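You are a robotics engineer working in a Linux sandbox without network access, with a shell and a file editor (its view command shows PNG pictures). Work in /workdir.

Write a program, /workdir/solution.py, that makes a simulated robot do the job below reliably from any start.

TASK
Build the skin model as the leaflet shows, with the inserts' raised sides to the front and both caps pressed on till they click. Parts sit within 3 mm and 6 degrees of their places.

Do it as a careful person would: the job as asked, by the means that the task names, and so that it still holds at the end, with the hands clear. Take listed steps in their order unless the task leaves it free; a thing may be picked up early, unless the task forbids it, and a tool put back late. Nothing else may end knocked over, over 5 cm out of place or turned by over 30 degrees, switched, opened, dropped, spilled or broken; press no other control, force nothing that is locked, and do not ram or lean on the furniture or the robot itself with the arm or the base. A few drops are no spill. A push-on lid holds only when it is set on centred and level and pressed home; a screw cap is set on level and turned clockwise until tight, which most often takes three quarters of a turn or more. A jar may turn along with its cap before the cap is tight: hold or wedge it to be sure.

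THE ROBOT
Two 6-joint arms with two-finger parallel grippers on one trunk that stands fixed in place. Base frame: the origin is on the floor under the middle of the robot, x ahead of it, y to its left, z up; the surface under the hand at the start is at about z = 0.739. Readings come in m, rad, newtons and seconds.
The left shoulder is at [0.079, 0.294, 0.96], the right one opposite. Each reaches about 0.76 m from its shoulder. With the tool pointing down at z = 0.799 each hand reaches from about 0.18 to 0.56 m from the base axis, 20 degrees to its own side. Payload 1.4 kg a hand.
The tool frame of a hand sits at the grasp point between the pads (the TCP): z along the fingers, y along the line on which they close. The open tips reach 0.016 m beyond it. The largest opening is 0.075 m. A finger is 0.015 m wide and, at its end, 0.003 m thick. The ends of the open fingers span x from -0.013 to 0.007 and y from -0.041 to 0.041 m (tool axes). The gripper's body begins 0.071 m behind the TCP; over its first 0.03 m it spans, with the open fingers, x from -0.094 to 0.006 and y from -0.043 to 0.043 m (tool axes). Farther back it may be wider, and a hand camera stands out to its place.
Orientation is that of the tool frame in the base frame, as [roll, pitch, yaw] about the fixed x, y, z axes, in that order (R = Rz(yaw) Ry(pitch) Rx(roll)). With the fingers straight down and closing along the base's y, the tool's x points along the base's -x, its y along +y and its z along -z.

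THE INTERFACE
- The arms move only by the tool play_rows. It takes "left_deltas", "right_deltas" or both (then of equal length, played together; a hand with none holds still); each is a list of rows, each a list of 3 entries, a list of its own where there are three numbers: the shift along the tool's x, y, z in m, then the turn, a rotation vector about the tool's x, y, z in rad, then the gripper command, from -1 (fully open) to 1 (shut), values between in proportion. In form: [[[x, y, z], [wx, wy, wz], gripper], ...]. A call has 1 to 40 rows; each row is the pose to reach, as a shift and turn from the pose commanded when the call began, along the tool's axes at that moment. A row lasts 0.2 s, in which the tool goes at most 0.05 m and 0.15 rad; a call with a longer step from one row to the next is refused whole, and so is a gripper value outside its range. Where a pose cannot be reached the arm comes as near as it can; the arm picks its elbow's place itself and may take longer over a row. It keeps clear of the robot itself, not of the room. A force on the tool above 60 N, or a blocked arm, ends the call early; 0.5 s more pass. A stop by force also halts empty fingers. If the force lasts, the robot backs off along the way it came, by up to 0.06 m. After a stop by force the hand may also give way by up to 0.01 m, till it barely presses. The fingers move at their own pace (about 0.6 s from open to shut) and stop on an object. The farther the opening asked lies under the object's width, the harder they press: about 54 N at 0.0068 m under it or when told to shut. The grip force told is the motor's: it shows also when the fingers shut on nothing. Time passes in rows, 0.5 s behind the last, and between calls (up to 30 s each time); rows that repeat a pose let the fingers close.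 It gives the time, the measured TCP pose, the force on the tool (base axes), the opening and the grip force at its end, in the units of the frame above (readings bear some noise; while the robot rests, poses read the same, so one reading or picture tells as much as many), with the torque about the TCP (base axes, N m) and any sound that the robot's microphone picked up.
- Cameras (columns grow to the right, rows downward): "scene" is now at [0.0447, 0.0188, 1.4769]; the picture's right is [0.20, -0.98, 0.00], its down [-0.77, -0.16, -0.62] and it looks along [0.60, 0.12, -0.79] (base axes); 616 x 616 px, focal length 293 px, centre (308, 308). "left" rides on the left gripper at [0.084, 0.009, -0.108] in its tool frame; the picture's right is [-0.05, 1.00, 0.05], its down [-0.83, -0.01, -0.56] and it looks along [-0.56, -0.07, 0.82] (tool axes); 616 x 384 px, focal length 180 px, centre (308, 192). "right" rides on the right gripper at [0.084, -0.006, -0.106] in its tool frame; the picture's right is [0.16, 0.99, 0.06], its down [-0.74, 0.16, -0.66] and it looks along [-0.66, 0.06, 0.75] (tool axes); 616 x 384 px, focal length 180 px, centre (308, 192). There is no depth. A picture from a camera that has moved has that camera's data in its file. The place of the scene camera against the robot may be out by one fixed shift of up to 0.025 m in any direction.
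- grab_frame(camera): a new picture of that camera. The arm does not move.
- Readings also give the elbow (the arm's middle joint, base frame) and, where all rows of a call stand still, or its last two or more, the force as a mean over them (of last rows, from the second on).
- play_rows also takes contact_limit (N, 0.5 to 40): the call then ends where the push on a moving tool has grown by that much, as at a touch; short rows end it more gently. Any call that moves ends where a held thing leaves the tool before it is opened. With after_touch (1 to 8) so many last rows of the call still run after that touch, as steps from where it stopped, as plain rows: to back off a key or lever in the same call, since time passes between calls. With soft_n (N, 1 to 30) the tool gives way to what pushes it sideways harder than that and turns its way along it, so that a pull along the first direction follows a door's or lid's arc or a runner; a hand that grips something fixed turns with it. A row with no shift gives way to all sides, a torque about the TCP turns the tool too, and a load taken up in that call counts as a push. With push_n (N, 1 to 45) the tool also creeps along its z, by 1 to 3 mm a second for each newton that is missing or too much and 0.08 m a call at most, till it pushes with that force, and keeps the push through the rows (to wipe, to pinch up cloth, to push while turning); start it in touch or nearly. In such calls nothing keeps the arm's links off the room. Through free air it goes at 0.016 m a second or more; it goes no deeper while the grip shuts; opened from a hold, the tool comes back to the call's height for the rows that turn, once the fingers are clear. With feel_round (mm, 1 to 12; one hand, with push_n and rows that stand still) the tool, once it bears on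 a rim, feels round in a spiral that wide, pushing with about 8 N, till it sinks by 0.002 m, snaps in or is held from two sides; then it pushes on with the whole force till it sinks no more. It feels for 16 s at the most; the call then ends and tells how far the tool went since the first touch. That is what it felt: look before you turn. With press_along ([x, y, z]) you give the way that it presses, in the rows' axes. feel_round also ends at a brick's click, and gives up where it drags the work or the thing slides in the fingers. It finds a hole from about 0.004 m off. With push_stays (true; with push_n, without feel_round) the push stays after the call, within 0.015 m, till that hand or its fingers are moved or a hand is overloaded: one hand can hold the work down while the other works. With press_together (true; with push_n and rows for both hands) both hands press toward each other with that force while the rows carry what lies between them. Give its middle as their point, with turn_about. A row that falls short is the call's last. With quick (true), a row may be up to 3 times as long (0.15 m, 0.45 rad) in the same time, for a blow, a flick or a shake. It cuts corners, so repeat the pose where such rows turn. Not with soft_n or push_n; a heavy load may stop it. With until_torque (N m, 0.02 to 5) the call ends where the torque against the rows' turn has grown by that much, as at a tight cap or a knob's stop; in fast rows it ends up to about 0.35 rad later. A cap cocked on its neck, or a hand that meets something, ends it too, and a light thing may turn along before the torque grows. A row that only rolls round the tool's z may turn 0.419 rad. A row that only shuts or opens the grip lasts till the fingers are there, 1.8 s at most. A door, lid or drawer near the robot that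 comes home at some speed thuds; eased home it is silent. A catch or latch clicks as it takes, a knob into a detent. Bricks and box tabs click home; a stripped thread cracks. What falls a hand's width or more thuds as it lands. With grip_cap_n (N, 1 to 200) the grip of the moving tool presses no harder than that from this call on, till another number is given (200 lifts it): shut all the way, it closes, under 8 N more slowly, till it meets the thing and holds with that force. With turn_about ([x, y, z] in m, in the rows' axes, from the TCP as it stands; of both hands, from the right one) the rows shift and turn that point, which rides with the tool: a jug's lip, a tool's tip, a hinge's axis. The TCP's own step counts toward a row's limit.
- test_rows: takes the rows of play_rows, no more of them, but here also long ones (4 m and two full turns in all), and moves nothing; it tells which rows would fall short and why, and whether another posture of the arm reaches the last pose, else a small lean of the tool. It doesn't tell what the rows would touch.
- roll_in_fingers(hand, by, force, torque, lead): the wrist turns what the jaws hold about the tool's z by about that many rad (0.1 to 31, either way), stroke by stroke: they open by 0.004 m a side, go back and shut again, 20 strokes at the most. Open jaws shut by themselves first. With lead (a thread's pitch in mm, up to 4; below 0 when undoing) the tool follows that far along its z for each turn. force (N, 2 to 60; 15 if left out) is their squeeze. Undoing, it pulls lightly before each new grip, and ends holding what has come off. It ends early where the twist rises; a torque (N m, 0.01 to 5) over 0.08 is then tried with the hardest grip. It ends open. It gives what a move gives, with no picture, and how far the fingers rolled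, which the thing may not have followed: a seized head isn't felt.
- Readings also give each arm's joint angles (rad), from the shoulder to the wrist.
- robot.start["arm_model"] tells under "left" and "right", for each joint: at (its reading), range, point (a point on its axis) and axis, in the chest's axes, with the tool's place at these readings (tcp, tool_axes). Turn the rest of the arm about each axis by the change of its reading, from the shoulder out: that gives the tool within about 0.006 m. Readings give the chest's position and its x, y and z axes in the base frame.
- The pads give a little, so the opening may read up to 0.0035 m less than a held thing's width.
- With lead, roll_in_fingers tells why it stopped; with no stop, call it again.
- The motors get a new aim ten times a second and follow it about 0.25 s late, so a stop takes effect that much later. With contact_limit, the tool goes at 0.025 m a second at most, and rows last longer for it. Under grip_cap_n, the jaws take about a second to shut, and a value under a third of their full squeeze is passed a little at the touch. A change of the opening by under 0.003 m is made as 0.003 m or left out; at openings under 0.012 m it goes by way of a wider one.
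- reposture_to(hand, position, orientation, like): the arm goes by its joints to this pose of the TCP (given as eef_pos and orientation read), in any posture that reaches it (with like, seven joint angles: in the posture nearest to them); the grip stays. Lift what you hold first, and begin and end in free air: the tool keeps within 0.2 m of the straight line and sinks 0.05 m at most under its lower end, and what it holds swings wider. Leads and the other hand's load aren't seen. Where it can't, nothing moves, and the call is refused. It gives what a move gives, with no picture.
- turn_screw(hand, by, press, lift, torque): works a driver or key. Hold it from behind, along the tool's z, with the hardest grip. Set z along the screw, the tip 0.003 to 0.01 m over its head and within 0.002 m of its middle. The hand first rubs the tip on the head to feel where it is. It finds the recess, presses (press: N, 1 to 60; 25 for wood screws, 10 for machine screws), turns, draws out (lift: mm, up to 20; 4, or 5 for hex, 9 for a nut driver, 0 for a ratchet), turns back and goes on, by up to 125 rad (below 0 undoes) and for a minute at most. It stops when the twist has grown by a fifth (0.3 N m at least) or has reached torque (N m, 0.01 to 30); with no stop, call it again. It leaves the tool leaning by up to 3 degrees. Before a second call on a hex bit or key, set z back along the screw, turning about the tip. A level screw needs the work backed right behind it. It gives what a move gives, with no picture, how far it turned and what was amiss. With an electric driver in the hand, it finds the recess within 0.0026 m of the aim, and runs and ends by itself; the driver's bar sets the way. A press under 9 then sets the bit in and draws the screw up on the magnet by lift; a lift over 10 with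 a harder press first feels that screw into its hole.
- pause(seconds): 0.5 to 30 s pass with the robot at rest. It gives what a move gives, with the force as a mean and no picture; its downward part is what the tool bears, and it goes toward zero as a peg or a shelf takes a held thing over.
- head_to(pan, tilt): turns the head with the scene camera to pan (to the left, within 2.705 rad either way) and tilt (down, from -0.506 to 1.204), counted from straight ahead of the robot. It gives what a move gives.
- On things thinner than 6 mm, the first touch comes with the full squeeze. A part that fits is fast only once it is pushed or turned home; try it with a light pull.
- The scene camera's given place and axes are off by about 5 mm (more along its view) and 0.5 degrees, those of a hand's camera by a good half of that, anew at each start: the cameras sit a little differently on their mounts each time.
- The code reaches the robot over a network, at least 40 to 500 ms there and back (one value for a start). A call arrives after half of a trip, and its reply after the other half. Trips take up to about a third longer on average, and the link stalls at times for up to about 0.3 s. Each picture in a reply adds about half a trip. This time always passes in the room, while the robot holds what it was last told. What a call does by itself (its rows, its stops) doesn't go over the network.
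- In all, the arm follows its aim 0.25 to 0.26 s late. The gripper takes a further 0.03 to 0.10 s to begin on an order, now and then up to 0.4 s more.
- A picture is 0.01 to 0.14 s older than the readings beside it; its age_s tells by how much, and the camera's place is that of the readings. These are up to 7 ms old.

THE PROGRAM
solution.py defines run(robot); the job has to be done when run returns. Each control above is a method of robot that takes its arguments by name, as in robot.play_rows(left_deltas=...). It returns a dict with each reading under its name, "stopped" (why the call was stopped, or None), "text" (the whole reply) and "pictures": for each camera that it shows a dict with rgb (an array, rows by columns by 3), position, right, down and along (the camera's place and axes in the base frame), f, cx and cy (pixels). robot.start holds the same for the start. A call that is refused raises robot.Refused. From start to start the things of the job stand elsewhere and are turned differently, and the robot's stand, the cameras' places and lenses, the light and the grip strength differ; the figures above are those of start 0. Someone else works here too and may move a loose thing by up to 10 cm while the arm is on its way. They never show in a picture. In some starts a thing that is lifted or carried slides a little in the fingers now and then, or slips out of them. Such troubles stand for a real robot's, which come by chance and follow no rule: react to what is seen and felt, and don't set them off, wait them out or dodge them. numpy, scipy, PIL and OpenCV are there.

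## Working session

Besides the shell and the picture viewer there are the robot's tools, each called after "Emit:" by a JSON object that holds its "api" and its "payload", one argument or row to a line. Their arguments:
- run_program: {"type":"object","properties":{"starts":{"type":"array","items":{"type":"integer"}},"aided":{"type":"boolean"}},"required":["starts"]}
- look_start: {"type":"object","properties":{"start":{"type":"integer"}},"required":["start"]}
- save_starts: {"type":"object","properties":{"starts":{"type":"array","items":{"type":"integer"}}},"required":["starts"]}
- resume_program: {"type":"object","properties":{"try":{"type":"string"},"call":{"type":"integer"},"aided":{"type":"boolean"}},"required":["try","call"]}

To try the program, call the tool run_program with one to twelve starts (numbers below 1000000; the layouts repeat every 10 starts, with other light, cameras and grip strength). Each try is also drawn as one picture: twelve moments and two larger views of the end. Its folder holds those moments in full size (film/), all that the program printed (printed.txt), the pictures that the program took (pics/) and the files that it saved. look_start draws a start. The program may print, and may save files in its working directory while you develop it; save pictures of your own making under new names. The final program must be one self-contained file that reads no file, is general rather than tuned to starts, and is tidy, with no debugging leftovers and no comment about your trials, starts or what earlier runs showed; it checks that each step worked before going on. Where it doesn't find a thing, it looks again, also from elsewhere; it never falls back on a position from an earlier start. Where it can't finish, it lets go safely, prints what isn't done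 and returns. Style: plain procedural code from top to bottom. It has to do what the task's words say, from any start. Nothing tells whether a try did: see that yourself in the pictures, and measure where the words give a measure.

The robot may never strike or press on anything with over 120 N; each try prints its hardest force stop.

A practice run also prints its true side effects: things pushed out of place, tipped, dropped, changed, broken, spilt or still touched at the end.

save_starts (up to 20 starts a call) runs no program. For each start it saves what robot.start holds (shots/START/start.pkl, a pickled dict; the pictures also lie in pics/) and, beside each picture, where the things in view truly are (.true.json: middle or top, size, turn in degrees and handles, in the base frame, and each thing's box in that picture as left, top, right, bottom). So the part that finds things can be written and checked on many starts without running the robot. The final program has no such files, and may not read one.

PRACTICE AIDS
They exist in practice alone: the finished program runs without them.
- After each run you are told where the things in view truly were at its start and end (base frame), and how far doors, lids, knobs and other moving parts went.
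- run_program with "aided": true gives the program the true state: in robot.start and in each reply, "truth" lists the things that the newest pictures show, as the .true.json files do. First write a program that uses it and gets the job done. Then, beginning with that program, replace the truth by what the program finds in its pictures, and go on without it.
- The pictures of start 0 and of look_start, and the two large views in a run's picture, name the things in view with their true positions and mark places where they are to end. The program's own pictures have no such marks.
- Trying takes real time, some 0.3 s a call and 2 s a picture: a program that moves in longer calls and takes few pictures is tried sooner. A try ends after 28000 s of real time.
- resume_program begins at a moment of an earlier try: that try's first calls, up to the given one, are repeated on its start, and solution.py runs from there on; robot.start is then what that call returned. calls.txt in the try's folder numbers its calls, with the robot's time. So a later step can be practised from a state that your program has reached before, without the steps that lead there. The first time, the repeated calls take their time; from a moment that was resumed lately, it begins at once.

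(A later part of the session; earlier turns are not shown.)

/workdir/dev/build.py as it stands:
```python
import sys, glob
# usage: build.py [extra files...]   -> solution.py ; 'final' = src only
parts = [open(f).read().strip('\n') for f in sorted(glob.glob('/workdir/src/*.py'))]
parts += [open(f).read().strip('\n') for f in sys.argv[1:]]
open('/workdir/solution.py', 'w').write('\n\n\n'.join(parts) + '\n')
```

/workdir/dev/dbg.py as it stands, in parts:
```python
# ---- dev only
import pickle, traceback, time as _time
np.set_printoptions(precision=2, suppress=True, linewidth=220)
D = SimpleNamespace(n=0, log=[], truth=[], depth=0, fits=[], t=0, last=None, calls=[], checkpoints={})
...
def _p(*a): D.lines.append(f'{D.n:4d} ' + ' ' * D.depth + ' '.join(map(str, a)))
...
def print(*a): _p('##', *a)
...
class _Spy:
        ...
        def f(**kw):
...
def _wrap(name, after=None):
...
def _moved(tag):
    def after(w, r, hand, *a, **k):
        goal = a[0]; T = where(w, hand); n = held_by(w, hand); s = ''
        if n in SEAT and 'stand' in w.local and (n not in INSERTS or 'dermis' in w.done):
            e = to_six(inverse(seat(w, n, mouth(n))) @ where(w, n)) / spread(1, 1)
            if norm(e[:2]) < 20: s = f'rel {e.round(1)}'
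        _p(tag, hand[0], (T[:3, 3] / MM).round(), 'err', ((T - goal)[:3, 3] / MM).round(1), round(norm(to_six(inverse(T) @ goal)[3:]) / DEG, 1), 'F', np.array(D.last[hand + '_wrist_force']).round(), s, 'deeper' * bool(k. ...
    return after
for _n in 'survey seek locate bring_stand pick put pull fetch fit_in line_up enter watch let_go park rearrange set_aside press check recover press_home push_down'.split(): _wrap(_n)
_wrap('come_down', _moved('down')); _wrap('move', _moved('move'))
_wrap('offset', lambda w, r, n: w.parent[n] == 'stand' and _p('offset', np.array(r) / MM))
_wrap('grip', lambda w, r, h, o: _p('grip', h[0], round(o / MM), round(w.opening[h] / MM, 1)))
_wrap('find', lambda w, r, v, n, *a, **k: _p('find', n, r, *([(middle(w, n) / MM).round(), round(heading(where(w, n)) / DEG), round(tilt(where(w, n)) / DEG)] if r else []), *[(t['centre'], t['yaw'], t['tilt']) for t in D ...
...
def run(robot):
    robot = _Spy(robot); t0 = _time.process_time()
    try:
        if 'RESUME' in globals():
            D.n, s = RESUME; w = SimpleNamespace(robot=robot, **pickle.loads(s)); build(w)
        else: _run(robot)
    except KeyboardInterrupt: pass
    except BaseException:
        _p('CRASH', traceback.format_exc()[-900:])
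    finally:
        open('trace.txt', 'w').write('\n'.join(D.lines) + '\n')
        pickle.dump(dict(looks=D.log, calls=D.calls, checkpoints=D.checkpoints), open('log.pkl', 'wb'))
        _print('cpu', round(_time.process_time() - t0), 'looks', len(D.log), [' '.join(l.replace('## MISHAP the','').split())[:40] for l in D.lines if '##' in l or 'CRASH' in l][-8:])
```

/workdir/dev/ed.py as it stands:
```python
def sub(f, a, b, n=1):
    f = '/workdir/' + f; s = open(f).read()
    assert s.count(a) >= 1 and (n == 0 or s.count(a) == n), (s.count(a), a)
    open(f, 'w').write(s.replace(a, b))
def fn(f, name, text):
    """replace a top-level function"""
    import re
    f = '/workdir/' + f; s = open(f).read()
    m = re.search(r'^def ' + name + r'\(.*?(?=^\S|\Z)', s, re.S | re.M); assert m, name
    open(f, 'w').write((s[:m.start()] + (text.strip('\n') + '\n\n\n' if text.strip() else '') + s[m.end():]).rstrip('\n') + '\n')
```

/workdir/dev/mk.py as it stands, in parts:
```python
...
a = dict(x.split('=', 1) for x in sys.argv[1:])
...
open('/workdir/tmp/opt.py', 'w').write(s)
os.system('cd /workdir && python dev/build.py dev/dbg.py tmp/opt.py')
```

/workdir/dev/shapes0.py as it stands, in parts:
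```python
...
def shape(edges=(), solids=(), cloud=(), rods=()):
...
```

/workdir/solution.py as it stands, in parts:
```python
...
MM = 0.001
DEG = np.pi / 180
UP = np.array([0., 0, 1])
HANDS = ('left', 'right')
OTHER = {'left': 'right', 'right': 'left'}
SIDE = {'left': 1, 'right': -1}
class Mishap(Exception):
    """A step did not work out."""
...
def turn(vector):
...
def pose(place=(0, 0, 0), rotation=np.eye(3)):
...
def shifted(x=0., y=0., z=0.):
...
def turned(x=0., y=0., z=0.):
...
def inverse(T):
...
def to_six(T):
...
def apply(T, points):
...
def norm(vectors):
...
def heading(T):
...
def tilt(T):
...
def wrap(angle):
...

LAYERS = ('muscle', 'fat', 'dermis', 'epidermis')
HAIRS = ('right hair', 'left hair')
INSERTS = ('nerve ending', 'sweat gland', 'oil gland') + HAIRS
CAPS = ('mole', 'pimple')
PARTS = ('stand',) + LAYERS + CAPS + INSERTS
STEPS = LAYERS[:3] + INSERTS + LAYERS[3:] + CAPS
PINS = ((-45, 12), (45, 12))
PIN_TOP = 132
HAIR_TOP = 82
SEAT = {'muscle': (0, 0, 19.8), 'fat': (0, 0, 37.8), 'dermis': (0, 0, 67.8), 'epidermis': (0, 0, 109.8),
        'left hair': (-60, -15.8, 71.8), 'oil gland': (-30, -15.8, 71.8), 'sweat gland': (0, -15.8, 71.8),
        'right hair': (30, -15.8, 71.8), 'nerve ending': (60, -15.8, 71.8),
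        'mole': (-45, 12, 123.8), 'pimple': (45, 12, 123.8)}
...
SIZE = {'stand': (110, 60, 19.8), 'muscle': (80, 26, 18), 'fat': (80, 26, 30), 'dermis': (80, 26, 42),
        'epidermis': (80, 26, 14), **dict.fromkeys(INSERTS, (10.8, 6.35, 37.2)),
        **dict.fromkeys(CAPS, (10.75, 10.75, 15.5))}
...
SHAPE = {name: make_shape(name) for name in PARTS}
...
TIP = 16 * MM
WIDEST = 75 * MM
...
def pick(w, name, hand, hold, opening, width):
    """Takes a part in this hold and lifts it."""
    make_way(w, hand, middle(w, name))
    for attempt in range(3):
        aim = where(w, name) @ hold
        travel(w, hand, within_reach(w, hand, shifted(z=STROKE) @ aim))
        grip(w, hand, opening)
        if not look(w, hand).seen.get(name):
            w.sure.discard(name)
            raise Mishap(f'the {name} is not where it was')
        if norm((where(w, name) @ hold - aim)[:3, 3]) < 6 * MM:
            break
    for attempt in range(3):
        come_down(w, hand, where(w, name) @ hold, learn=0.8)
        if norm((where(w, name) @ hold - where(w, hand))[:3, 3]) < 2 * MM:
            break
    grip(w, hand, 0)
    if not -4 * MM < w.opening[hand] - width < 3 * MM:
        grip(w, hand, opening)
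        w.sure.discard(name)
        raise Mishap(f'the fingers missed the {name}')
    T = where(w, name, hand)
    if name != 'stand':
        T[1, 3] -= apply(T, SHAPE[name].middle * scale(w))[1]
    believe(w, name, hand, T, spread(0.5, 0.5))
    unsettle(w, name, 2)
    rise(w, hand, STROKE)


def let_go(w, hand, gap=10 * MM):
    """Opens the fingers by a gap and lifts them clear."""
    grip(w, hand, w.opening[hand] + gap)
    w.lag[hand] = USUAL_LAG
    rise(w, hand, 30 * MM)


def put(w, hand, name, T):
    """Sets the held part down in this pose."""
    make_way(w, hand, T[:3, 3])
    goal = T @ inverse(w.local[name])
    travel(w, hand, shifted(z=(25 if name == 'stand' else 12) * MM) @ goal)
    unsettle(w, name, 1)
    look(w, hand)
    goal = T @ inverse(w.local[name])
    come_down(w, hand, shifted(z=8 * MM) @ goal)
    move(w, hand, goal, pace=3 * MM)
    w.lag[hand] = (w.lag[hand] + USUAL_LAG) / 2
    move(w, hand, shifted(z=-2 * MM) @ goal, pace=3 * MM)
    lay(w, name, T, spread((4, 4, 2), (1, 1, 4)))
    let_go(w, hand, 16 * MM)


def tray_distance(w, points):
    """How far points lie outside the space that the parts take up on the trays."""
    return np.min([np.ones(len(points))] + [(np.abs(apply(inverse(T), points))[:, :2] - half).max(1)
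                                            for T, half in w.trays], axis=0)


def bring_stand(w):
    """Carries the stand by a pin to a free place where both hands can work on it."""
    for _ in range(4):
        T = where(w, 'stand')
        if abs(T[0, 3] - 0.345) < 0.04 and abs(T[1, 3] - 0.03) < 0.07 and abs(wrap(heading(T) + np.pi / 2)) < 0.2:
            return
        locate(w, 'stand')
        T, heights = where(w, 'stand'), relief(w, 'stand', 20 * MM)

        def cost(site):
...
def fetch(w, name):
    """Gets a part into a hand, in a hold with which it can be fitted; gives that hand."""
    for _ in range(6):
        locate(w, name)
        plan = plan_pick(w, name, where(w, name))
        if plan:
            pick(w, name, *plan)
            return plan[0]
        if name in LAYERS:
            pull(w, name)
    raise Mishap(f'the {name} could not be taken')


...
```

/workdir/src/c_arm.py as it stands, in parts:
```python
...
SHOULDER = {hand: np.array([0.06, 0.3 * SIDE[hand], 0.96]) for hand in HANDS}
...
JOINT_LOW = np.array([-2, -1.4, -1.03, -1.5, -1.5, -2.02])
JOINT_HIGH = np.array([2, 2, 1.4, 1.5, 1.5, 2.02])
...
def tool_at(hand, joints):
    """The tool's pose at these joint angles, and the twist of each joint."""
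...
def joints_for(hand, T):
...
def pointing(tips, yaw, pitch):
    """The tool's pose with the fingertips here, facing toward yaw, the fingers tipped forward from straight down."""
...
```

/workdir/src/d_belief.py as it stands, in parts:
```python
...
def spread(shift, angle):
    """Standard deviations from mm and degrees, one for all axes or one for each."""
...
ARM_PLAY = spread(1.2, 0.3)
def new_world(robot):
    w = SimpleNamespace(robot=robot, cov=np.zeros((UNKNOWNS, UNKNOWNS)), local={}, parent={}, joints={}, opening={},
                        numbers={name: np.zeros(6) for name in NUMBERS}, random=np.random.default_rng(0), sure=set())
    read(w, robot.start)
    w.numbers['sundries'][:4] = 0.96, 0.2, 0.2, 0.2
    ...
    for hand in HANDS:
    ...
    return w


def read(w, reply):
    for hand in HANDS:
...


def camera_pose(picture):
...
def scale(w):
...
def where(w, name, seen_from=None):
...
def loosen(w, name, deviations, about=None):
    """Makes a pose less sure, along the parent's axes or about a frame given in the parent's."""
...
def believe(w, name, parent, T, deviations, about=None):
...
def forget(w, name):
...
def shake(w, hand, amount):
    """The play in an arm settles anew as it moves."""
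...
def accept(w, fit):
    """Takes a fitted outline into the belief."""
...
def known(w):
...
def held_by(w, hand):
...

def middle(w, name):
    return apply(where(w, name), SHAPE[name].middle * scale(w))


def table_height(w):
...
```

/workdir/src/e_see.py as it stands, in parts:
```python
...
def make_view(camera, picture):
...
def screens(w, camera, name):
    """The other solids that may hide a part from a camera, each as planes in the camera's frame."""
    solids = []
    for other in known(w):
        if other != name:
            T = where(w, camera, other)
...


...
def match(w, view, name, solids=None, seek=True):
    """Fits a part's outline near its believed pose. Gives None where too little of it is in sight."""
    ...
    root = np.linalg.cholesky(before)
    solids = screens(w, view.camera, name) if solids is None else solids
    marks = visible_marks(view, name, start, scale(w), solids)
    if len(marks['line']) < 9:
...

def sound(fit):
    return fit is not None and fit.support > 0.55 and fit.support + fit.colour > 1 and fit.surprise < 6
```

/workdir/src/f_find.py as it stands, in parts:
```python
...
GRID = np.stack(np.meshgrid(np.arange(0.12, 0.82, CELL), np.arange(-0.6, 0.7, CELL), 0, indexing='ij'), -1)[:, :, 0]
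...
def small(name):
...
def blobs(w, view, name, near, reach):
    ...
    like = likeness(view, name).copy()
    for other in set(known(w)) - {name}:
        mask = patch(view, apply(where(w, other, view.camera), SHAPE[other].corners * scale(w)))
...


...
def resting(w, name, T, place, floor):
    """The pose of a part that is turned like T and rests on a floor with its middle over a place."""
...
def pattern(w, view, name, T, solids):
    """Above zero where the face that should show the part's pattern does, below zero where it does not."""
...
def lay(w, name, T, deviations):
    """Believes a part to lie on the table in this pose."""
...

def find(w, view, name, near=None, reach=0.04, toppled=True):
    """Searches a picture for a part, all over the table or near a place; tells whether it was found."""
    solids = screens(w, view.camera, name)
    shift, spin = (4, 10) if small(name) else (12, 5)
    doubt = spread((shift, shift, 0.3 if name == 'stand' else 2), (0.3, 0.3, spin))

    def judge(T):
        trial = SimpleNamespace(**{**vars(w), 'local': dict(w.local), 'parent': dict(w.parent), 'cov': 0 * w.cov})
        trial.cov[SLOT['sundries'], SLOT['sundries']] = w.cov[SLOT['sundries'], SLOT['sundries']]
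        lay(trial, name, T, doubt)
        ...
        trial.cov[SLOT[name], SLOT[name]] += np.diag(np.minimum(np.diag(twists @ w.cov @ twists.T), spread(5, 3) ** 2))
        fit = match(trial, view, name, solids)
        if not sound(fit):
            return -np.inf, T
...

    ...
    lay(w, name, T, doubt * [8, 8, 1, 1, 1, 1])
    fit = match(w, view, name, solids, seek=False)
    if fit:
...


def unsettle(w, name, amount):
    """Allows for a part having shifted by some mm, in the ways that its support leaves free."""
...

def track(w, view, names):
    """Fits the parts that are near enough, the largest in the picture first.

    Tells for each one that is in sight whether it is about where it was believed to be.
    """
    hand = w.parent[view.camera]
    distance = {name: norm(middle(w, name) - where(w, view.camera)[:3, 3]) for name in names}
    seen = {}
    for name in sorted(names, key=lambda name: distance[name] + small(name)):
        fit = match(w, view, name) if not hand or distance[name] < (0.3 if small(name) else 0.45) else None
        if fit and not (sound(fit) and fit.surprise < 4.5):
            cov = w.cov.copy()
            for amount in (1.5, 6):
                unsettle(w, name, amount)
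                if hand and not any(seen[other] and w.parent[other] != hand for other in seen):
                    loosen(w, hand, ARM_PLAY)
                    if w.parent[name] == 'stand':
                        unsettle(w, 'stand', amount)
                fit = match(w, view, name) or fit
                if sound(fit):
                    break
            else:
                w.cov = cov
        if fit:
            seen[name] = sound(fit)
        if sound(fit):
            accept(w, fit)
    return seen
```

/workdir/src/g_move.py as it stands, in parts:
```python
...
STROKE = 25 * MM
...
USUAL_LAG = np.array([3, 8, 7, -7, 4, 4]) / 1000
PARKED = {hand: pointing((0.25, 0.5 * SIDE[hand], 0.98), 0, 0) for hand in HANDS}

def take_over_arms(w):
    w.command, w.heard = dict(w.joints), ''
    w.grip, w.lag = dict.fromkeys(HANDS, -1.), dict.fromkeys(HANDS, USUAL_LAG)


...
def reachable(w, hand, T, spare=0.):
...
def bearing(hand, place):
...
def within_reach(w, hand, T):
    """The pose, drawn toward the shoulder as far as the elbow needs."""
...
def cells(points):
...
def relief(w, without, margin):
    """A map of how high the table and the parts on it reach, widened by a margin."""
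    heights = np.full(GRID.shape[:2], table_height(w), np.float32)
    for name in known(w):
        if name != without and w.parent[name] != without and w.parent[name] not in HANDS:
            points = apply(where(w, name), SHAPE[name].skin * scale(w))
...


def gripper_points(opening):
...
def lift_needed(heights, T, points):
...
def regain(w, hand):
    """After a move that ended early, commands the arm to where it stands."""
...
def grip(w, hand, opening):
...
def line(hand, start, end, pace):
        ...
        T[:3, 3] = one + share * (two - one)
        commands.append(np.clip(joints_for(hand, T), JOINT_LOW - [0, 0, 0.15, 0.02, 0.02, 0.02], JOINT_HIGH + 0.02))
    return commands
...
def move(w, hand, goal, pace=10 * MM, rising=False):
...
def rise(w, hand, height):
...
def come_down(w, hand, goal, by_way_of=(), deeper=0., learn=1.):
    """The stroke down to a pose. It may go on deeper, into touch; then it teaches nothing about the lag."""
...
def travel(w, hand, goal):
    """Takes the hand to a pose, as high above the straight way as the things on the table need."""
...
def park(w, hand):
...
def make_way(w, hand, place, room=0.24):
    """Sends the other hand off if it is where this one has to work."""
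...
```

```bash
cd /workdir && ./py - <<'EOF'
from ed import *
sub('src/e_see.py', '''def sound(fit):
    return fit is not None and fit.support > 0.55 and fit.support + fit.colour > 1 and fit.surprise < 6
''', '''def sound(fit):
    return fit is not None and fit.support > 0.5 and fit.support + fit.colour > 1 and fit.surprise < 6


def worth(fit):
    return fit.support + 0.5 * fit.colour - 0.015 * fit.surprise ** 2 if fit else -np.inf
''')
fn('src/f_find.py', 'track', '''
def track(w, view, names):
    """Fits the parts that are near enough, the largest in the picture first.

    Tells for each one that is in sight whether it is about where it was believed to be.
    """
    hand = w.parent[view.camera]
    distance = {name: norm(middle(w, name) - where(w, view.camera)[:3, 3]) for name in names}
    seen = {}
    for name in sorted(names, key=lambda name: distance[name] + small(name)):
        fit = match(w, view, name) if not hand or distance[name] < (0.3 if small(name) else 0.45) else None
        if fit is None:
            continue
        trial = copy_of(w)
        anchors = {base for other in seen if seen[other] for base in (other, w.parent[other])}
        for amount in (1.5, 6):
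            if worth(fit) > 1.1 or (w.parent[name] == 'stand' and 'stand' in anchors and amount > 2):
                break
            unsettle(trial, name, amount)
            if hand and not anchors & {'stand', 'table'}:
                loosen(trial, hand, ARM_PLAY)
            if w.parent[name] == 'stand' and 'stand' not in anchors:
                unsettle(trial, 'stand', amount)
            other = match(trial, view, name)
            if sound(other) and worth(other) > max(worth(fit) + 0.07, 0.85):
                fit, w.cov = other, trial.cov.copy()
        seen[name] = sound(fit)
        if seen[name]:
            accept(w, fit)
    return seen
''')
sub('src/d_belief.py', "def read(w, reply):", '''def copy_of(w):
    return SimpleNamespace(**{**vars(w), 'local': dict(w.local), 'parent': dict(w.parent), 'cov': w.cov.copy()})


def read(w, reply):''')
sub('src/d_belief.py', "def middle(w, name):", '''def holder(w, name):
    return w.parent[name] if w.parent.get(name) in HANDS else None


def apart_from(w, name):
    """The known parts other than this one and what rides on it."""
    return [other for other in known(w) if name not in (other, w.parent[other])]


def middle(w, name):''')
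sub('src/f_find.py', "for other in set(known(w)) - {name}:", "for other in apart_from(w, name):")
sub('src/f_find.py', """    for other in known(w):
        if other != name and not small(other) and w.parent[other] not in HANDS:""", """    for other in apart_from(w, name):
        if not small(other) and not holder(w, other):""")
sub('src/g_move.py', """    for name in known(w):
        if name != without and w.parent[name] != without and w.parent[name] not in HANDS:""", """    for name in apart_from(w, without):
        if not holder(w, name):""")
sub('src/f_find.py', """    solids = screens(w, view.camera, name)
    shift, spin""", "    shift, spin")
sub('src/f_find.py', """        trial = SimpleNamespace(**{**vars(w), 'local': dict(w.local), 'parent': dict(w.parent), 'cov': 0 * w.cov})
""", """        trial = copy_of(w)
        trial.cov *= 0
""")
sub('src/f_find.py', "        fit = match(trial, view, name, solids)\n        if not sound", "        solids = screens(trial, view.camera, name)\n        fit = match(trial, view, name, solids)\n        if not sound")
sub('src/f_find.py', "match(w, view, name, solids, seek=False)", "match(w, view, name, seek=False)")
sub('src/f_find.py', "def find(w,", '''def lose(w, name):
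    """All that is known of a part now is that it has come down about here."""
    lay(w, name, resting(w, name, np.eye(4), middle(w, name), table_height(w)), spread(30, 30))
    w.sure.discard(name)


def find(w,''')
# moving
sub('src/g_move.py', "w.command, w.heard = dict(w.joints), ''", "w.command, w.clicked = dict(w.joints), False")
fn('src/g_move.py', 'play', '''
def in_rows(hand, start, commands):
    """The commands within the joints' ranges, with more put between those too far apart for one row."""
    rows = [start]
    for command in np.clip(commands, JOINT_LOW - OVERRUN, JOINT_HIGH + OVERRUN.min()):
        six = to_six(inverse(tool_at(hand, rows[-1])[0]) @ tool_at(hand, command)[0])
        rows += list(np.linspace(rows[-1], command, int(max(norm(six[:3]) / 0.04, norm(six[3:]) / 0.12)) + 2)[1:])
    return rows[1:]


def play(w, hand, commands):
    """Plays commanded joint angles as rows, and checks that a held part is still in the fingers."""
    before, opening, load, failed = w.joints[hand], w.opening[hand], held_by(w, hand), False
    commands = in_rows(hand, w.command[hand], commands)
    for first in range(0, len(commands), 40):
        batch = commands[first:first + 40]
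        back = inverse(tool_at(hand, w.command[hand])[0])
        steps = [to_six(back @ tool_at(hand, command)[0]).tolist() for command in batch]
        reply = w.robot.play_rows(**{hand + '_deltas': [[six[:3], six[3:], w.grip[hand]] for six in steps]})
        read(w, reply)
        w.command[hand] = batch[-1]
        w.clicked |= any(sound in reply['text'].partition('heard')[2] for sound in ('snap', 'click'))
        failed = reply['stopped'] or 'out of reach' in reply['text']
        if failed:
            regain(w, hand)
            break
    shake(w, hand, 0.02 + norm(commands - w.lag[hand] - before).max() / 1.5 + norm(w.joints[hand] - before) / 0.3)
    if load and w.opening[hand] < 0.5 * opening:
        lose(w, load)
        w.lag[hand] = USUAL_LAG
        raise Mishap(f'the {load} slipped out of the fingers')
    if failed:
        raise Mishap(f'the {hand} arm did not get where it was sent')
''')
sub('src/g_move.py', "any(sound in reply['text'].partition('heard')[2] for sound in", "any(word in reply['text'].partition('heard')[2] for word in")
sub('src/g_move.py', "np.clip(joints_for(hand, T), JOINT_LOW - [0, 0, 0.15, 0.02, 0.02, 0.02], JOINT_HIGH + 0.02)", "joints_for(hand, T)")
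sub('src/c_arm.py', "AHEAD =", "OVERRUN = np.array([0.02, 0.02, 0.15, 0.02, 0.02, 0.02])\nAHEAD =")
EOF
cat > src/h_look.py <<'EOF'
# ---------------------------------------------------------------- looking

def seat(w, name, height=None):
    """Where a part belongs, or the pose straight over that with its underside at this height of the stand."""
    x, y, z = SEAT[name]
    base = 'dermis' if name in INSERTS else 'stand'
    place = np.array([x, y, (z if height is None else height) - (SEAT[base][2] if base in SEAT else 0)])
    return where(w, base) @ pose(place * MM * scale(w))


def mouth(name):
    """The height at which a part meets what guides it."""
    if name in INSERTS:
        return SEAT['epidermis'][2]
    return SEAT['left hair'][2] + HAIR_TOP if name == 'epidermis' else PIN_TOP


def offset(w, name):
    """How far a part is off its seat: sideways at the worse end, and upward."""
    T = inverse(seat(w, name)) @ where(w, name)
    arm = 0 if name in CAPS else 10 * MM if name in INSERTS else 45 * MM
    return norm(T[:2, 3]) + arm * abs(heading(T)), T[2, 3]


def look(w, camera):
    """Takes a picture and follows the known parts in it."""
    picture = w.robot.grab_frame(camera=camera)['pictures'][camera]
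    view = make_view(camera + ' camera', picture)
    if view.camera not in w.local:
        believe(w, view.camera, None, camera_pose(picture), spread(12, 0.7))
    view.seen = track(w, view, [name for name in known(w) if name in w.sure])
    return view


def on_seat(w, view, name):
    """Searches a picture for a part in its seat, or hanging on the way into it; tells whether it was found."""
    if 'stand' not in w.sure:
        return False
    found = []
    for height in np.arange(SEAT[name][2], mouth(name), 12):
        T = inverse(where(w, 'stand')) @ seat(w, name, height)
        doubt = spread((0.25, 0.25, 4), 0.7 if height == SEAT[name][2] else (2, 2, 0.7))
        trial = copy_of(w)
        believe(trial, name, 'stand', T, doubt)
        solids = screens(trial, view.camera, name)
        fit = match(trial, view, name, solids)
        if (sound(fit) and fit.surprise < 4.5 and fit.colour > 0.4
                and (inverse(seat(w, name)) @ where(w, view.camera) @ fit.pose)[2, 3] > -3 * MM
                and (name not in INSERTS or pattern(w, view, name, fit.pose, solids) > 0)):
            found.append((worth(fit) + 0.1 * (height == SEAT[name][2]), T, doubt, fit))
    if found:
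        _, T, doubt, fit = max(found, key=lambda one: one[0])
        believe(w, name, 'stand', T, doubt)
        accept(w, fit)
    return bool(found)


def nearer_hand(place):
    return 'left' if place[1] > 0.02 else 'right'


def viewpoint(w, hand, place, swing, height):
    """A pose from which the hand's camera sees a place just under the fingertips."""
    yaw = 0.6 * bearing(hand, place) + swing
    heights, points = relief(w, None, 10 * MM), gripper_points(WIDEST)
    for pitch in np.arange(0 if norm(place - SHOULDER[hand]) < 0.33 else 15, 46, 5) * DEG:
        T = pointing(place + turn(yaw * UP) @ [0.5 * height, 0, height], yaw, pitch)
        T = shifted(z=max(0, lift_needed(heights, T, points) + 15 * MM)) @ T
        if reachable(w, hand, shifted(z=STROKE) @ T, 0.05):
            break
    return within_reach(w, hand, T)


def look_at(w, hand, place, swing=0., height=55 * MM):
    make_way(w, hand, place)
    travel(w, hand, viewpoint(w, hand, place, swing, height))
    if w.grip[hand] > -1:
        grip(w, hand, WIDEST)
    return look(w, hand)


def spot(w, view, names, toppled):
    """Searches a picture from afar for these parts."""
    for name in names:
        if name not in w.local and find(w, view, name, toppled=toppled):
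            unsettle(w, name, 2)
            if not small(name):
                w.sure.add(name)


def seek(w, names, toppled=True):
    """Searches for parts with the head's camera, and for what that does not show with the hands' cameras."""
    for hand in HANDS:
        park(w, hand)
    spot(w, look(w, 'scene'), names, toppled)
    for x, y in product((0.56, 0.36), (0.36, -0.24, 0.06, -0.42, 0.52)):
        if any(name not in w.local for name in names):
            place = np.array([x, y, table_height(w)])
            spot(w, look_at(w, nearer_hand(place), place, height=0.16), names, toppled)


def locate(w, name):
    """Makes sure from close by where a part lies and how it is turned."""
    for swing in np.array([0, 0, 25, -25, 0, 40, -40, 0]) * DEG:
        if name not in w.local:
            seek(w, [name])
        if name not in w.local:
            break
        place = middle(w, name)
        view = look_at(w, nearer_hand(place), place, swing)
        if name in SEAT and norm((place - seat(w, name)[:3, 3])[:2]) < 0.05 and on_seat(w, view, name):
            return
        if view.seen.get(name) and (name in CAPS or pattern(w, view, name, where(w, name, view.camera), []) > 0):
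            return
        w.sure.discard(name)
        if not (find(w, view, name, place) or find(w, view, name, place, 0.14)):
            forget(w, name)
        elif norm(middle(w, name) - place) < 0.04:
            w.sure.add(name)
            return
    raise Mishap(f'the {name} was not found')


def survey(w):
    """Finds the parts, and learns how the hands' cameras sit."""
    for hand in HANDS:
        fit = match(w, make_view(hand + ' camera', w.robot.start['pictures'][hand]), 'fingers')
        if sound(fit):
            accept(w, fit)
    w.robot.head_to(pan=0.1, tilt=0.95)
    seek(w, PARTS, toppled=False)
    for hand in HANDS:
        places = [middle(w, name) for name in known(w) if name == 'stand' or nearer_hand(middle(w, name)) == hand]
        if places:
            look_at(w, hand, np.mean(places, axis=0), height=0.13)
    for group in (LAYERS[:3], LAYERS[3:] + INSERTS + CAPS):
        points = [apply(where(w, name), SHAPE[name].corners)[:, :2] for name in group if name in w.local]
        if points:
            centre, size, angle = cv2.minAreaRect(np.float32(np.concatenate(points)))
            w.trays.append((shifted(*centre) @ turned(z=angle * DEG), np.array(size) / 2))
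EOF
cat > src/i_handle.py <<'EOF'
# ---------------------------------------------------------------- picking up and putting down
# A plan names a hand, its hold (the tool's pose in the part's frame), the opening and the width to be gripped.

def holds(w, hand, name, T):
    """The holds in which a part can be fitted, best first, and the width between the fingers."""
    if name in LAYERS:
        xs, z, pitches = {'muscle': ((16, 28), 4.5, (24, 19)), 'fat': ((4, 20, -14), 6, (14, 22, 7)),
                          'dermis': ((-14, 15), 14, (10, 20, 0)), 'epidermis': ((0, 12, -12, 24), 3, (10, 18, 2))}[name]
        tips, yaws, width = [(x * SIDE[hand], 0, z) for x in xs], [0 if hand == 'left' else 180], 2 * SIZE[name][1]
    elif name in INSERTS:
        tips, yaws, pitches, width = [(0, 0.5, 21)], [90], (18, 25, 10, 32), 2 * SIZE[name][0]
    else:
        yaws = (bearing(hand, T[:3, 3]) - heading(T)) / DEG + np.array([0, 30, -30, 60, -60, 90])
        tips, pitches, width = [(0, 0, 2)], (10, 17, 24, 31), 2 * SIZE[name][0]
    size = MM * scale(w)
    return [pointing(np.array(tip) * size, yaw * DEG, pitch * DEG)
            for tip, yaw, pitch in product(tips, yaws, pitches)], width * size


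def tool_for(w, hand, name, height=None, hold=None):
    """The tool's pose that has the part over its seat."""
    T, hold = seat(w, name, height), inverse(w.local[name]) if hold is None else hold
    if name in CAPS:
        T = T @ turned(z=wrap(bearing(hand, T[:3, 3]) + np.pi - heading(T @ hold)))
    return T @ hold


def workable(w, hand, T, spare=0.):
    """Whether the arm can make its stroke down to this pose."""
    return all(reachable(w, hand, shifted(z=z) @ T, spare) for z in (0, STROKE))


def plan_pick(w, name, T, spare=0., heights=None):
    """A plan by which a part that stands like T can be taken and then fitted."""
    if tilt(T) > 30 * DEG:
        return None
    heights = relief(w, name, 2.5 * MM) if heights is None else heights
    first = nearer_hand(T[:3, 3])
    for hand, twist, slack in product((first, OTHER[first]), np.array([0, 4, -4, 8, -8, 12, -12]) * DEG, (24, 12)):
        poses, width = holds(w, hand, name, T)
        for hold in poses:
            tips = pose(apply(hold, TIP * UP))
            hold = tips @ turned(z=twist) @ inverse(tips) @ hold
            if (workable(w, hand, T @ hold, spare)
                    and workable(w, hand, tool_for(w, hand, name, mouth(name) + 10, hold), 0.05)
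                    and lift_needed(heights, T @ hold, gripper_points(width + slack * MM)) < 2 * MM):
                return hand, hold, width + slack * MM, width + 15 * MM * abs(twist)
    return None


def pick(w, name, hand, hold, opening, width):
    """Takes a part by this plan and lifts it."""
    make_way(w, hand, middle(w, name))
    for _ in range(3):
        aim = where(w, name) @ hold
        above = max(STROKE, relief(w, None, 0)[cells(apply(aim, [TIP * UP]))][0] + TIP + 8 * MM - aim[2, 3])
        travel(w, hand, within_reach(w, hand, shifted(z=STROKE if name == 'stand' else above) @ aim))
        grip(w, hand, opening)
        if not look(w, hand).seen.get(name):
            w.sure.discard(name)
            raise Mishap(f'the {name} is not where it was')
        if norm((where(w, name) @ hold - aim)[:3, 3]) < 6 * MM:
            break
    for _ in range(3):
        come_down(w, hand, where(w, name) @ hold, learn=0.8)
        if norm((where(w, name) @ hold - where(w, hand))[:3, 3]) < 2 * MM:
            break
    grip(w, hand, 0)
    if not -5 * MM < w.opening[hand] - width < 3 * MM:
        grip(w, hand, opening)
        w.sure.discard(name)
        raise Mishap(f'the fingers missed the {name}')
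    w.taken_from = where(w, name)
    T = where(w, name, hand)
    T[1, 3] -= apply(T @ hold, TIP * UP)[1]
    believe(w, name, hand, T, spread(0.5, 0.7))
    unsettle(w, name, 2)
    rise(w, hand, STROKE)


def let_go(w, hand, gap):
    """Opens the fingers by a gap and lifts them clear."""
    grip(w, hand, w.opening[hand] + gap)
    w.lag[hand] = USUAL_LAG
    rise(w, hand, 30 * MM)


def put(w, hand, name, T):
    """Sets the held part down in this pose."""
    make_way(w, hand, T[:3, 3])
    travel(w, hand, shifted(z=(25 if name == 'stand' else 15) * MM) @ T @ inverse(w.local[name]))
    unsettle(w, name, 1)
    look(w, hand)
    goal = T @ inverse(w.local[name])
    come_down(w, hand, shifted(z=8 * MM) @ goal)
    move(w, hand, goal, pace=3 * MM)
    w.lag[hand] = (w.lag[hand] + USUAL_LAG) / 2
    move(w, hand, shifted(z=-2 * MM) @ goal, pace=3 * MM)
    lay(w, name, T, spread((4, 4, 2), (1, 1, 4)))
    let_go(w, hand, 16 * MM)


def tray_distance(w, points):
    """How far points lie outside the space that the parts take up on the trays."""
    return np.min([np.ones(len(points))] + [(np.abs(apply(inverse(T), points))[:, :2] - half).max(1)
                                            for T, half in w.trays], axis=0)


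def handy(T):
    """Whether both hands can work on a stand with this pose."""
    return 0.305 < T[0, 3] < 0.375 and -0.04 < T[1, 3] < 0.1 and abs(wrap(heading(T) + np.pi / 2)) < 10 * DEG


def plan_carry(w, site):
    """A plan by which the stand can be taken by a pin and carried to a site."""
    T, heights = where(w, 'stand'), relief(w, None, 2.5 * MM)
    height = max([80] + [SEAT[name][2] + SIZE[name][2] + 12 for name in LAYERS if w.parent.get(name) == 'stand'])
    first = nearer_hand(T[:3, 3])
    for hand, swing, pitch in product((first, OTHER[first]), (0, -25, 25, -50, 50), (30, 38, 46, 20)):
        pin = np.array([*PINS[hand == 'right'], min(height, PIN_TOP - 2)]) * MM * scale(w)
        ahead = (bearing(hand, apply(T, pin)) - heading(T) + bearing(hand, apply(site, pin)) - heading(site)) / 2
        hold = pointing(pin, ahead + swing * DEG, pitch * DEG) @ shifted(z=TIP / 2)
        if (all(workable(w, hand, shifted(z=z) @ at @ hold, 0.05) for at in (T, site) for z in (0, 0.035))
                and lift_needed(heights, T @ hold, gripper_points(40 * MM)) < 0):
            return hand, hold, 40 * MM, 6 * MM * scale(w)
    return None


def bring_stand(w):
    """Carries the stand by a pin to a free place where both hands can work on it."""
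    for _ in range(3):
        if 'stand' not in w.sure or not handy(where(w, 'stand')):
            locate(w, 'stand')
        T, heights = where(w, 'stand'), relief(w, 'stand', 20 * MM)
        if handy(T):
            return

        def cost(site):
            points = apply(site, SHAPE['stand'].skin * scale(w))
            return (norm(site[:2, 3] - (0.34, 0.02)) + 10 * max(0, 0.06 - tray_distance(w, points).min())
                    + 10 * (heights[cells(points)].max() - table_height(w)))

        site = min((shifted(x, y, table_height(w)) @ turned(z=-np.pi / 2)
                    for x in (0.32, 0.33, 0.34, 0.36) for y in np.arange(-0.02, 0.081, 0.01)), key=cost)
        plan = plan_carry(w, site)
        if plan is None:
            return
        pick(w, 'stand', *plan)
        corner = shifted(y=max(0, 0.8 * (T[1, 3] - site[1, 3]))) @ site
        come_down(w, plan[0], shifted(z=30 * MM) @ T @ inverse(w.local['stand']))
        make_way(w, plan[0], site[:3, 3])
        move(w, plan[0], shifted(z=35 * MM) @ corner @ inverse(w.local['stand']), rising=True)
        put(w, plan[0], 'stand', site)
        locate(w, 'stand')


def pull(w, name, distance):
    """Hooks the open fingertips behind a far layer and draws it toward its front."""
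    T, size = where(w, name), np.array(SIZE[name]) * MM * scale(w)
    hand = nearer_hand(T[:3, 3])
    depth = min(size[2] - 5 * MM, 18 * MM)
    for pitch in np.arange(10, 52, 4) * DEG:
        hook = pointing((0, size[1] + 6 * MM / np.cos(pitch) + depth * np.tan(pitch), size[2] - depth), np.pi / 2, pitch)
        behind = shifted(y=5 * MM) @ hook
        if workable(w, hand, T @ behind, 0.05):
            break
    travel(w, hand, shifted(z=STROKE) @ T @ behind)
    if not look(w, hand).seen.get(name):
        w.sure.discard(name)
        raise Mishap(f'the {name} is not where it was')
    T = where(w, name)
    come_down(w, hand, T @ behind)
    w.lag[hand] = PULLING_LAG
    move(w, hand, T @ shifted(y=-distance) @ hook, pace=6 * MM)
    end = T @ shifted(y=(inverse(T) @ where(w, hand) - hook)[1, 3])
    lay(w, name, end, spread((6, 6, 1), (0.3, 0.3, 5)))
    w.lag[hand] = USUAL_LAG
    move(w, hand, shifted(z=30 * MM) @ end @ shifted(y=5 * MM) @ behind, rising=True)


def fetch(w, name):
    """Gets a part into a hand, in a hold with which it can be fitted, unless it is found on its seat."""
    for _ in range(6):
        locate(w, name)
        if w.parent[name] == 'stand':
            return
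        T = where(w, name)
        plan = plan_pick(w, name, T)
        if plan:
            return pick(w, name, *plan)
        pulls = (distance for distance in np.arange(0.005, 0.2, 0.01) if name in LAYERS
                 and plan_pick(w, name, T @ shifted(y=-distance), 0.02, np.zeros(GRID.shape[:2])))
        distance = next(pulls, None)
        if distance:
            pull(w, name, distance + 18 * MM)
    raise Mishap(f'the {name} could not be taken')
EOF
cat > src/j_build.py <<'EOF'
# ---------------------------------------------------------------- building

def watch(w, hand, name):
    """Puts a hand beside the stand so that its camera sees the work near the picture's side."""
    side, T = SIDE[hand], where(w, 'stand')
    x = -side * 0.195 + (0.45 * SEAT[name][0] * MM + side * 0.015 if small(name) else 0)
    goal = T @ pointing((x, 0.015, 0.105), np.pi / 2 - side * 15 * DEG, 25 * DEG)
    goal = shifted(z=max(0, lift_needed(relief(w, None, 10 * MM), goal, gripper_points(0)) + 10 * MM)) @ goal
    if norm(goal[:3, 3] - where(w, hand)[:3, 3]) > 12 * MM:
        travel(w, hand, goal)
    if w.grip[hand] < 0.5:
        grip(w, hand, 14 * MM)


def inspect(w, hand, name, doubt):
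    """Looks at the held part and the stand with both hands' cameras."""
    unsettle(w, name, doubt)
    unsettle(w, 'stand', doubt ** 1.5)
    views = [look(w, hand), look(w, OTHER[hand])]
    if not any(view.seen.get(part) for view in views for part in ('stand',) + LAYERS if part != name
               and 'stand' in (part, w.parent.get(part))):
        w.sure.discard('stand')
        raise Mishap('the stand is not where it was')
    if not any(view.seen.get(name) for view in views):
        raise Mishap(f'the {name} has shifted in the fingers')


def line_up(w, hand, name):
    """Brings the held part just over its way in."""
    inspect(w, hand, name, 1)
    for allowed in (1.2, 1.2, 1.5, 1.5, 2, 2.5):
        if not reachable(w, hand, tool_for(w, hand, name, mouth(name) + 6)):
            break
        for learn in (1, 0.6):
            come_down(w, hand, tool_for(w, hand, name, mouth(name) + 6), learn=learn)
        inspect(w, hand, name, 0.2)
        if offset(w, name)[0] < allowed * MM:
            return
    raise Mishap(f'the {name} could not be lined up')


def sunk(w, name):
    """How far a part has gone into what guides it."""
    return (mouth(name) - SEAT[name][2]) * MM * scale(w) - offset(w, name)[1]


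def enter(w, hand, name):
    """Strokes down till the part goes in, trying round about the place that was seen."""
    for attempt in range(12):
        if attempt % 3 == 0:
            line_up(w, hand, name)
        aside = w.random.normal(size=2) * min(0.2 * attempt, 0.8) * MM
        goal = shifted(*aside) @ tool_for(w, hand, name, mouth(name) + 6)
        come_down(w, hand, goal, deeper=(14 if small(name) else 19) * MM)
        if w.clicked or sunk(w, name) > (3 if small(name) else 6) * MM:
            inspect(w, hand, name, 0.6)
            if w.clicked or (sunk(w, name) > 2 * MM and offset(w, name)[0] < 4 * MM):
                return
        come_down(w, hand, goal, learn=0.5)
    raise Mishap(f'the {name} does not go in')


def press(w, hand, name, goal):
    """Presses down on a part by aiming the soft arm ever farther below the goal; on a cap till it clicks."""
    for depth in (8, 16, 24, 32, 42, 54, 68, 84, 100) if name in CAPS else (10, 20):
        clicked = w.clicked
        move(w, hand, shifted(z=-depth * MM) @ goal, pace=4 * MM)
        if clicked or norm((where(w, hand) - goal)[:2, 3]) > 8 * MM or (where(w, hand) - goal)[2, 3] < -4 * MM:
            break
    move(w, hand, shifted(z=max(0, (where(w, hand) - goal)[2, 3])) @ goal)


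def fit_in(w, hand, name):
    """Takes the held part to the stand, lowers it into its seat and lets it go."""
    if SIDE[hand] * (where(w, hand)[1, 3] - middle(w, 'stand')[1]) > 0:
        watch(w, OTHER[hand], name)
    travel(w, hand, within_reach(w, hand, tool_for(w, hand, name, mouth(name) + 22)))
    watch(w, OTHER[hand], name)
    enter(w, hand, name)
    goal = tool_for(w, hand, name)
    if name in CAPS:
        press(w, hand, name, goal)
    else:
        lift = lift_needed(relief(w, name, 0), goal, gripper_points(w.opening[hand] + 4 * MM)) + 2 * MM
        move(w, hand, shifted(z=np.clip(lift, 0, offset(w, name)[1])) @ goal, pace=5 * MM)
    believe(w, name, 'stand', inverse(where(w, 'stand')) @ seat(w, name), spread(1, 1))
    w.sure.discard(name)
    let_go(w, hand, 10 * MM)
    unsettle(w, 'stand', 1)
    if not on_seat(w, look(w, hand), name):
        raise Mishap(f'the {name} is not in its place')


def push_home(w, name):
    """Presses with the fingertips on a part that hangs over its seat or has not clicked."""
    top = apply(seat(w, name), SIZE[name][2] * MM * scale(w) * UP)
    hand = nearer_hand(top)
    yaw = heading(seat(w, name)) + np.pi / 2 if name in INSERTS else bearing(hand, top)
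    goal = pointing(top, yaw, 5 * DEG)
    make_way(w, hand, top)
    travel(w, hand, shifted(z=offset(w, name)[1] + 15 * MM) @ goal)
    grip(w, hand, (7 if name in CAPS else 13) * MM)
    come_down(w, hand, shifted(z=offset(w, name)[1] + 5 * MM) @ goal)
    press(w, hand, name, goal)
    rise(w, hand, 30 * MM)
    locate(w, name)


def home(w, name):
    return w.parent[name] == 'stand' and (w.clicked if name in CAPS else offset(w, name)[1] < 2.5 * MM)


def empty_hands(w):
    """Sets down what the hands hold where it was taken from."""
    for hand in HANDS:
        if held_by(w, hand):
            put(w, hand, held_by(w, hand), w.taken_from)


def step(w, name):
    """Fits one part, with fresh tries after a mishap; tells whether it is in its place."""
    w.clicked = False
    for attempt in range(10):
        try:
            if attempt % 2 == 0 or 'stand' not in w.sure or not holder(w, name):
                empty_hands(w)
                bring_stand(w)
                fetch(w, name)
            if holder(w, name):
                w.clicked = False
                fit_in(w, holder(w, name), name)
            if not home(w, name):
                push_home(w, name)
            if home(w, name):
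                w.sure = w.sure - {name} if small(name) else w.sure | {name}
                return True
        except (Mishap, w.robot.Refused) as mishap:
            print(f'Trying again: {mishap}.')
    return False


def clear_hands(w):
    for action in (empty_hands, empty_hands, lambda w: park(w, 'left'), lambda w: park(w, 'right')):
        try:
            action(w)
        except (Mishap, w.robot.Refused) as mishap:
            print(f'While clearing the hands, {mishap}.')


def build(w, steps):
    while steps and step(w, steps[0]):
        steps = steps[1:]
    clear_hands(w)
    print(f'Not fitted: {", ".join(steps)}.' if steps else 'The skin model is built.')


def run(robot):
    w = new_world(robot)
    take_over_arms(w)
    survey(w)
    build(w, STEPS)
EOF
./py - <<'EOF'
from ed import *
sub('src/g_move.py', "PARKED =", "PULLING_LAG = np.array([0, -8, 8, -4, 0, 0]) / 1000\nPARKED =")
sub('src/d_belief.py', "sure=set())", "sure=set(),\n                        trays=[])")
sub('dev/dbg.py', "'dermis' in w.done", "w.parent.get('dermis') == 'stand'")
sub('dev/dbg.py', "D.n, s = RESUME; w = SimpleNamespace(robot=robot, **pickle.loads(s)); build(w)", "D.n, s, nm = RESUME; w = SimpleNamespace(robot=robot, **pickle.loads(s)); build(w, STEPS[STEPS.index(nm):])")
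sub('dev/mk.py', "!r})))\\n", "!r})), {a['step']!r})\\n")
sub('dev/dbg.py', "'## MISHAP the'", "'## Trying again: the'")
sub('dev/dbg.py', "press_home push_down", "push_home")
sub('dev/dbg.py', "_wrap('grip',", "_wrap('on_seat', lambda w, r, v, n: _p('on_seat', r, [(round(f.support, 2), round(float(f.colour), 2), round(f.surprise, 1)) for m, f in D.fits[-9:] if f and m == n][:3]))\n_wrap('grip',")
sub('dev/dbg.py', "import pickle, traceback", "np.set_printoptions(legacy='1.25')\nimport pickle, traceback")
EOF
./py dev/mk.py; ./py -c "import solution"; ./py -m pyflakes solution.py 2>&1 | head
```

```text
python3.13: No module named pyflakes
```

```bash
cd /workdir && ./py - <<'EOF'
from ed import *
sub('src/i_handle.py', """        above = max(STROKE, relief(w, None, 0)[cells(apply(aim, [TIP * UP]))][0] + TIP + 8 * MM - aim[2, 3])
        travel(w, hand, within_reach(w, hand, shifted(z=STROKE if name == 'stand' else above) @ aim))
""", """        travel(w, hand, within_reach(w, hand, shifted(z=32 * MM) @ aim))
""")
EOF
./py dev/mk.py
```

```text
(no output)
```

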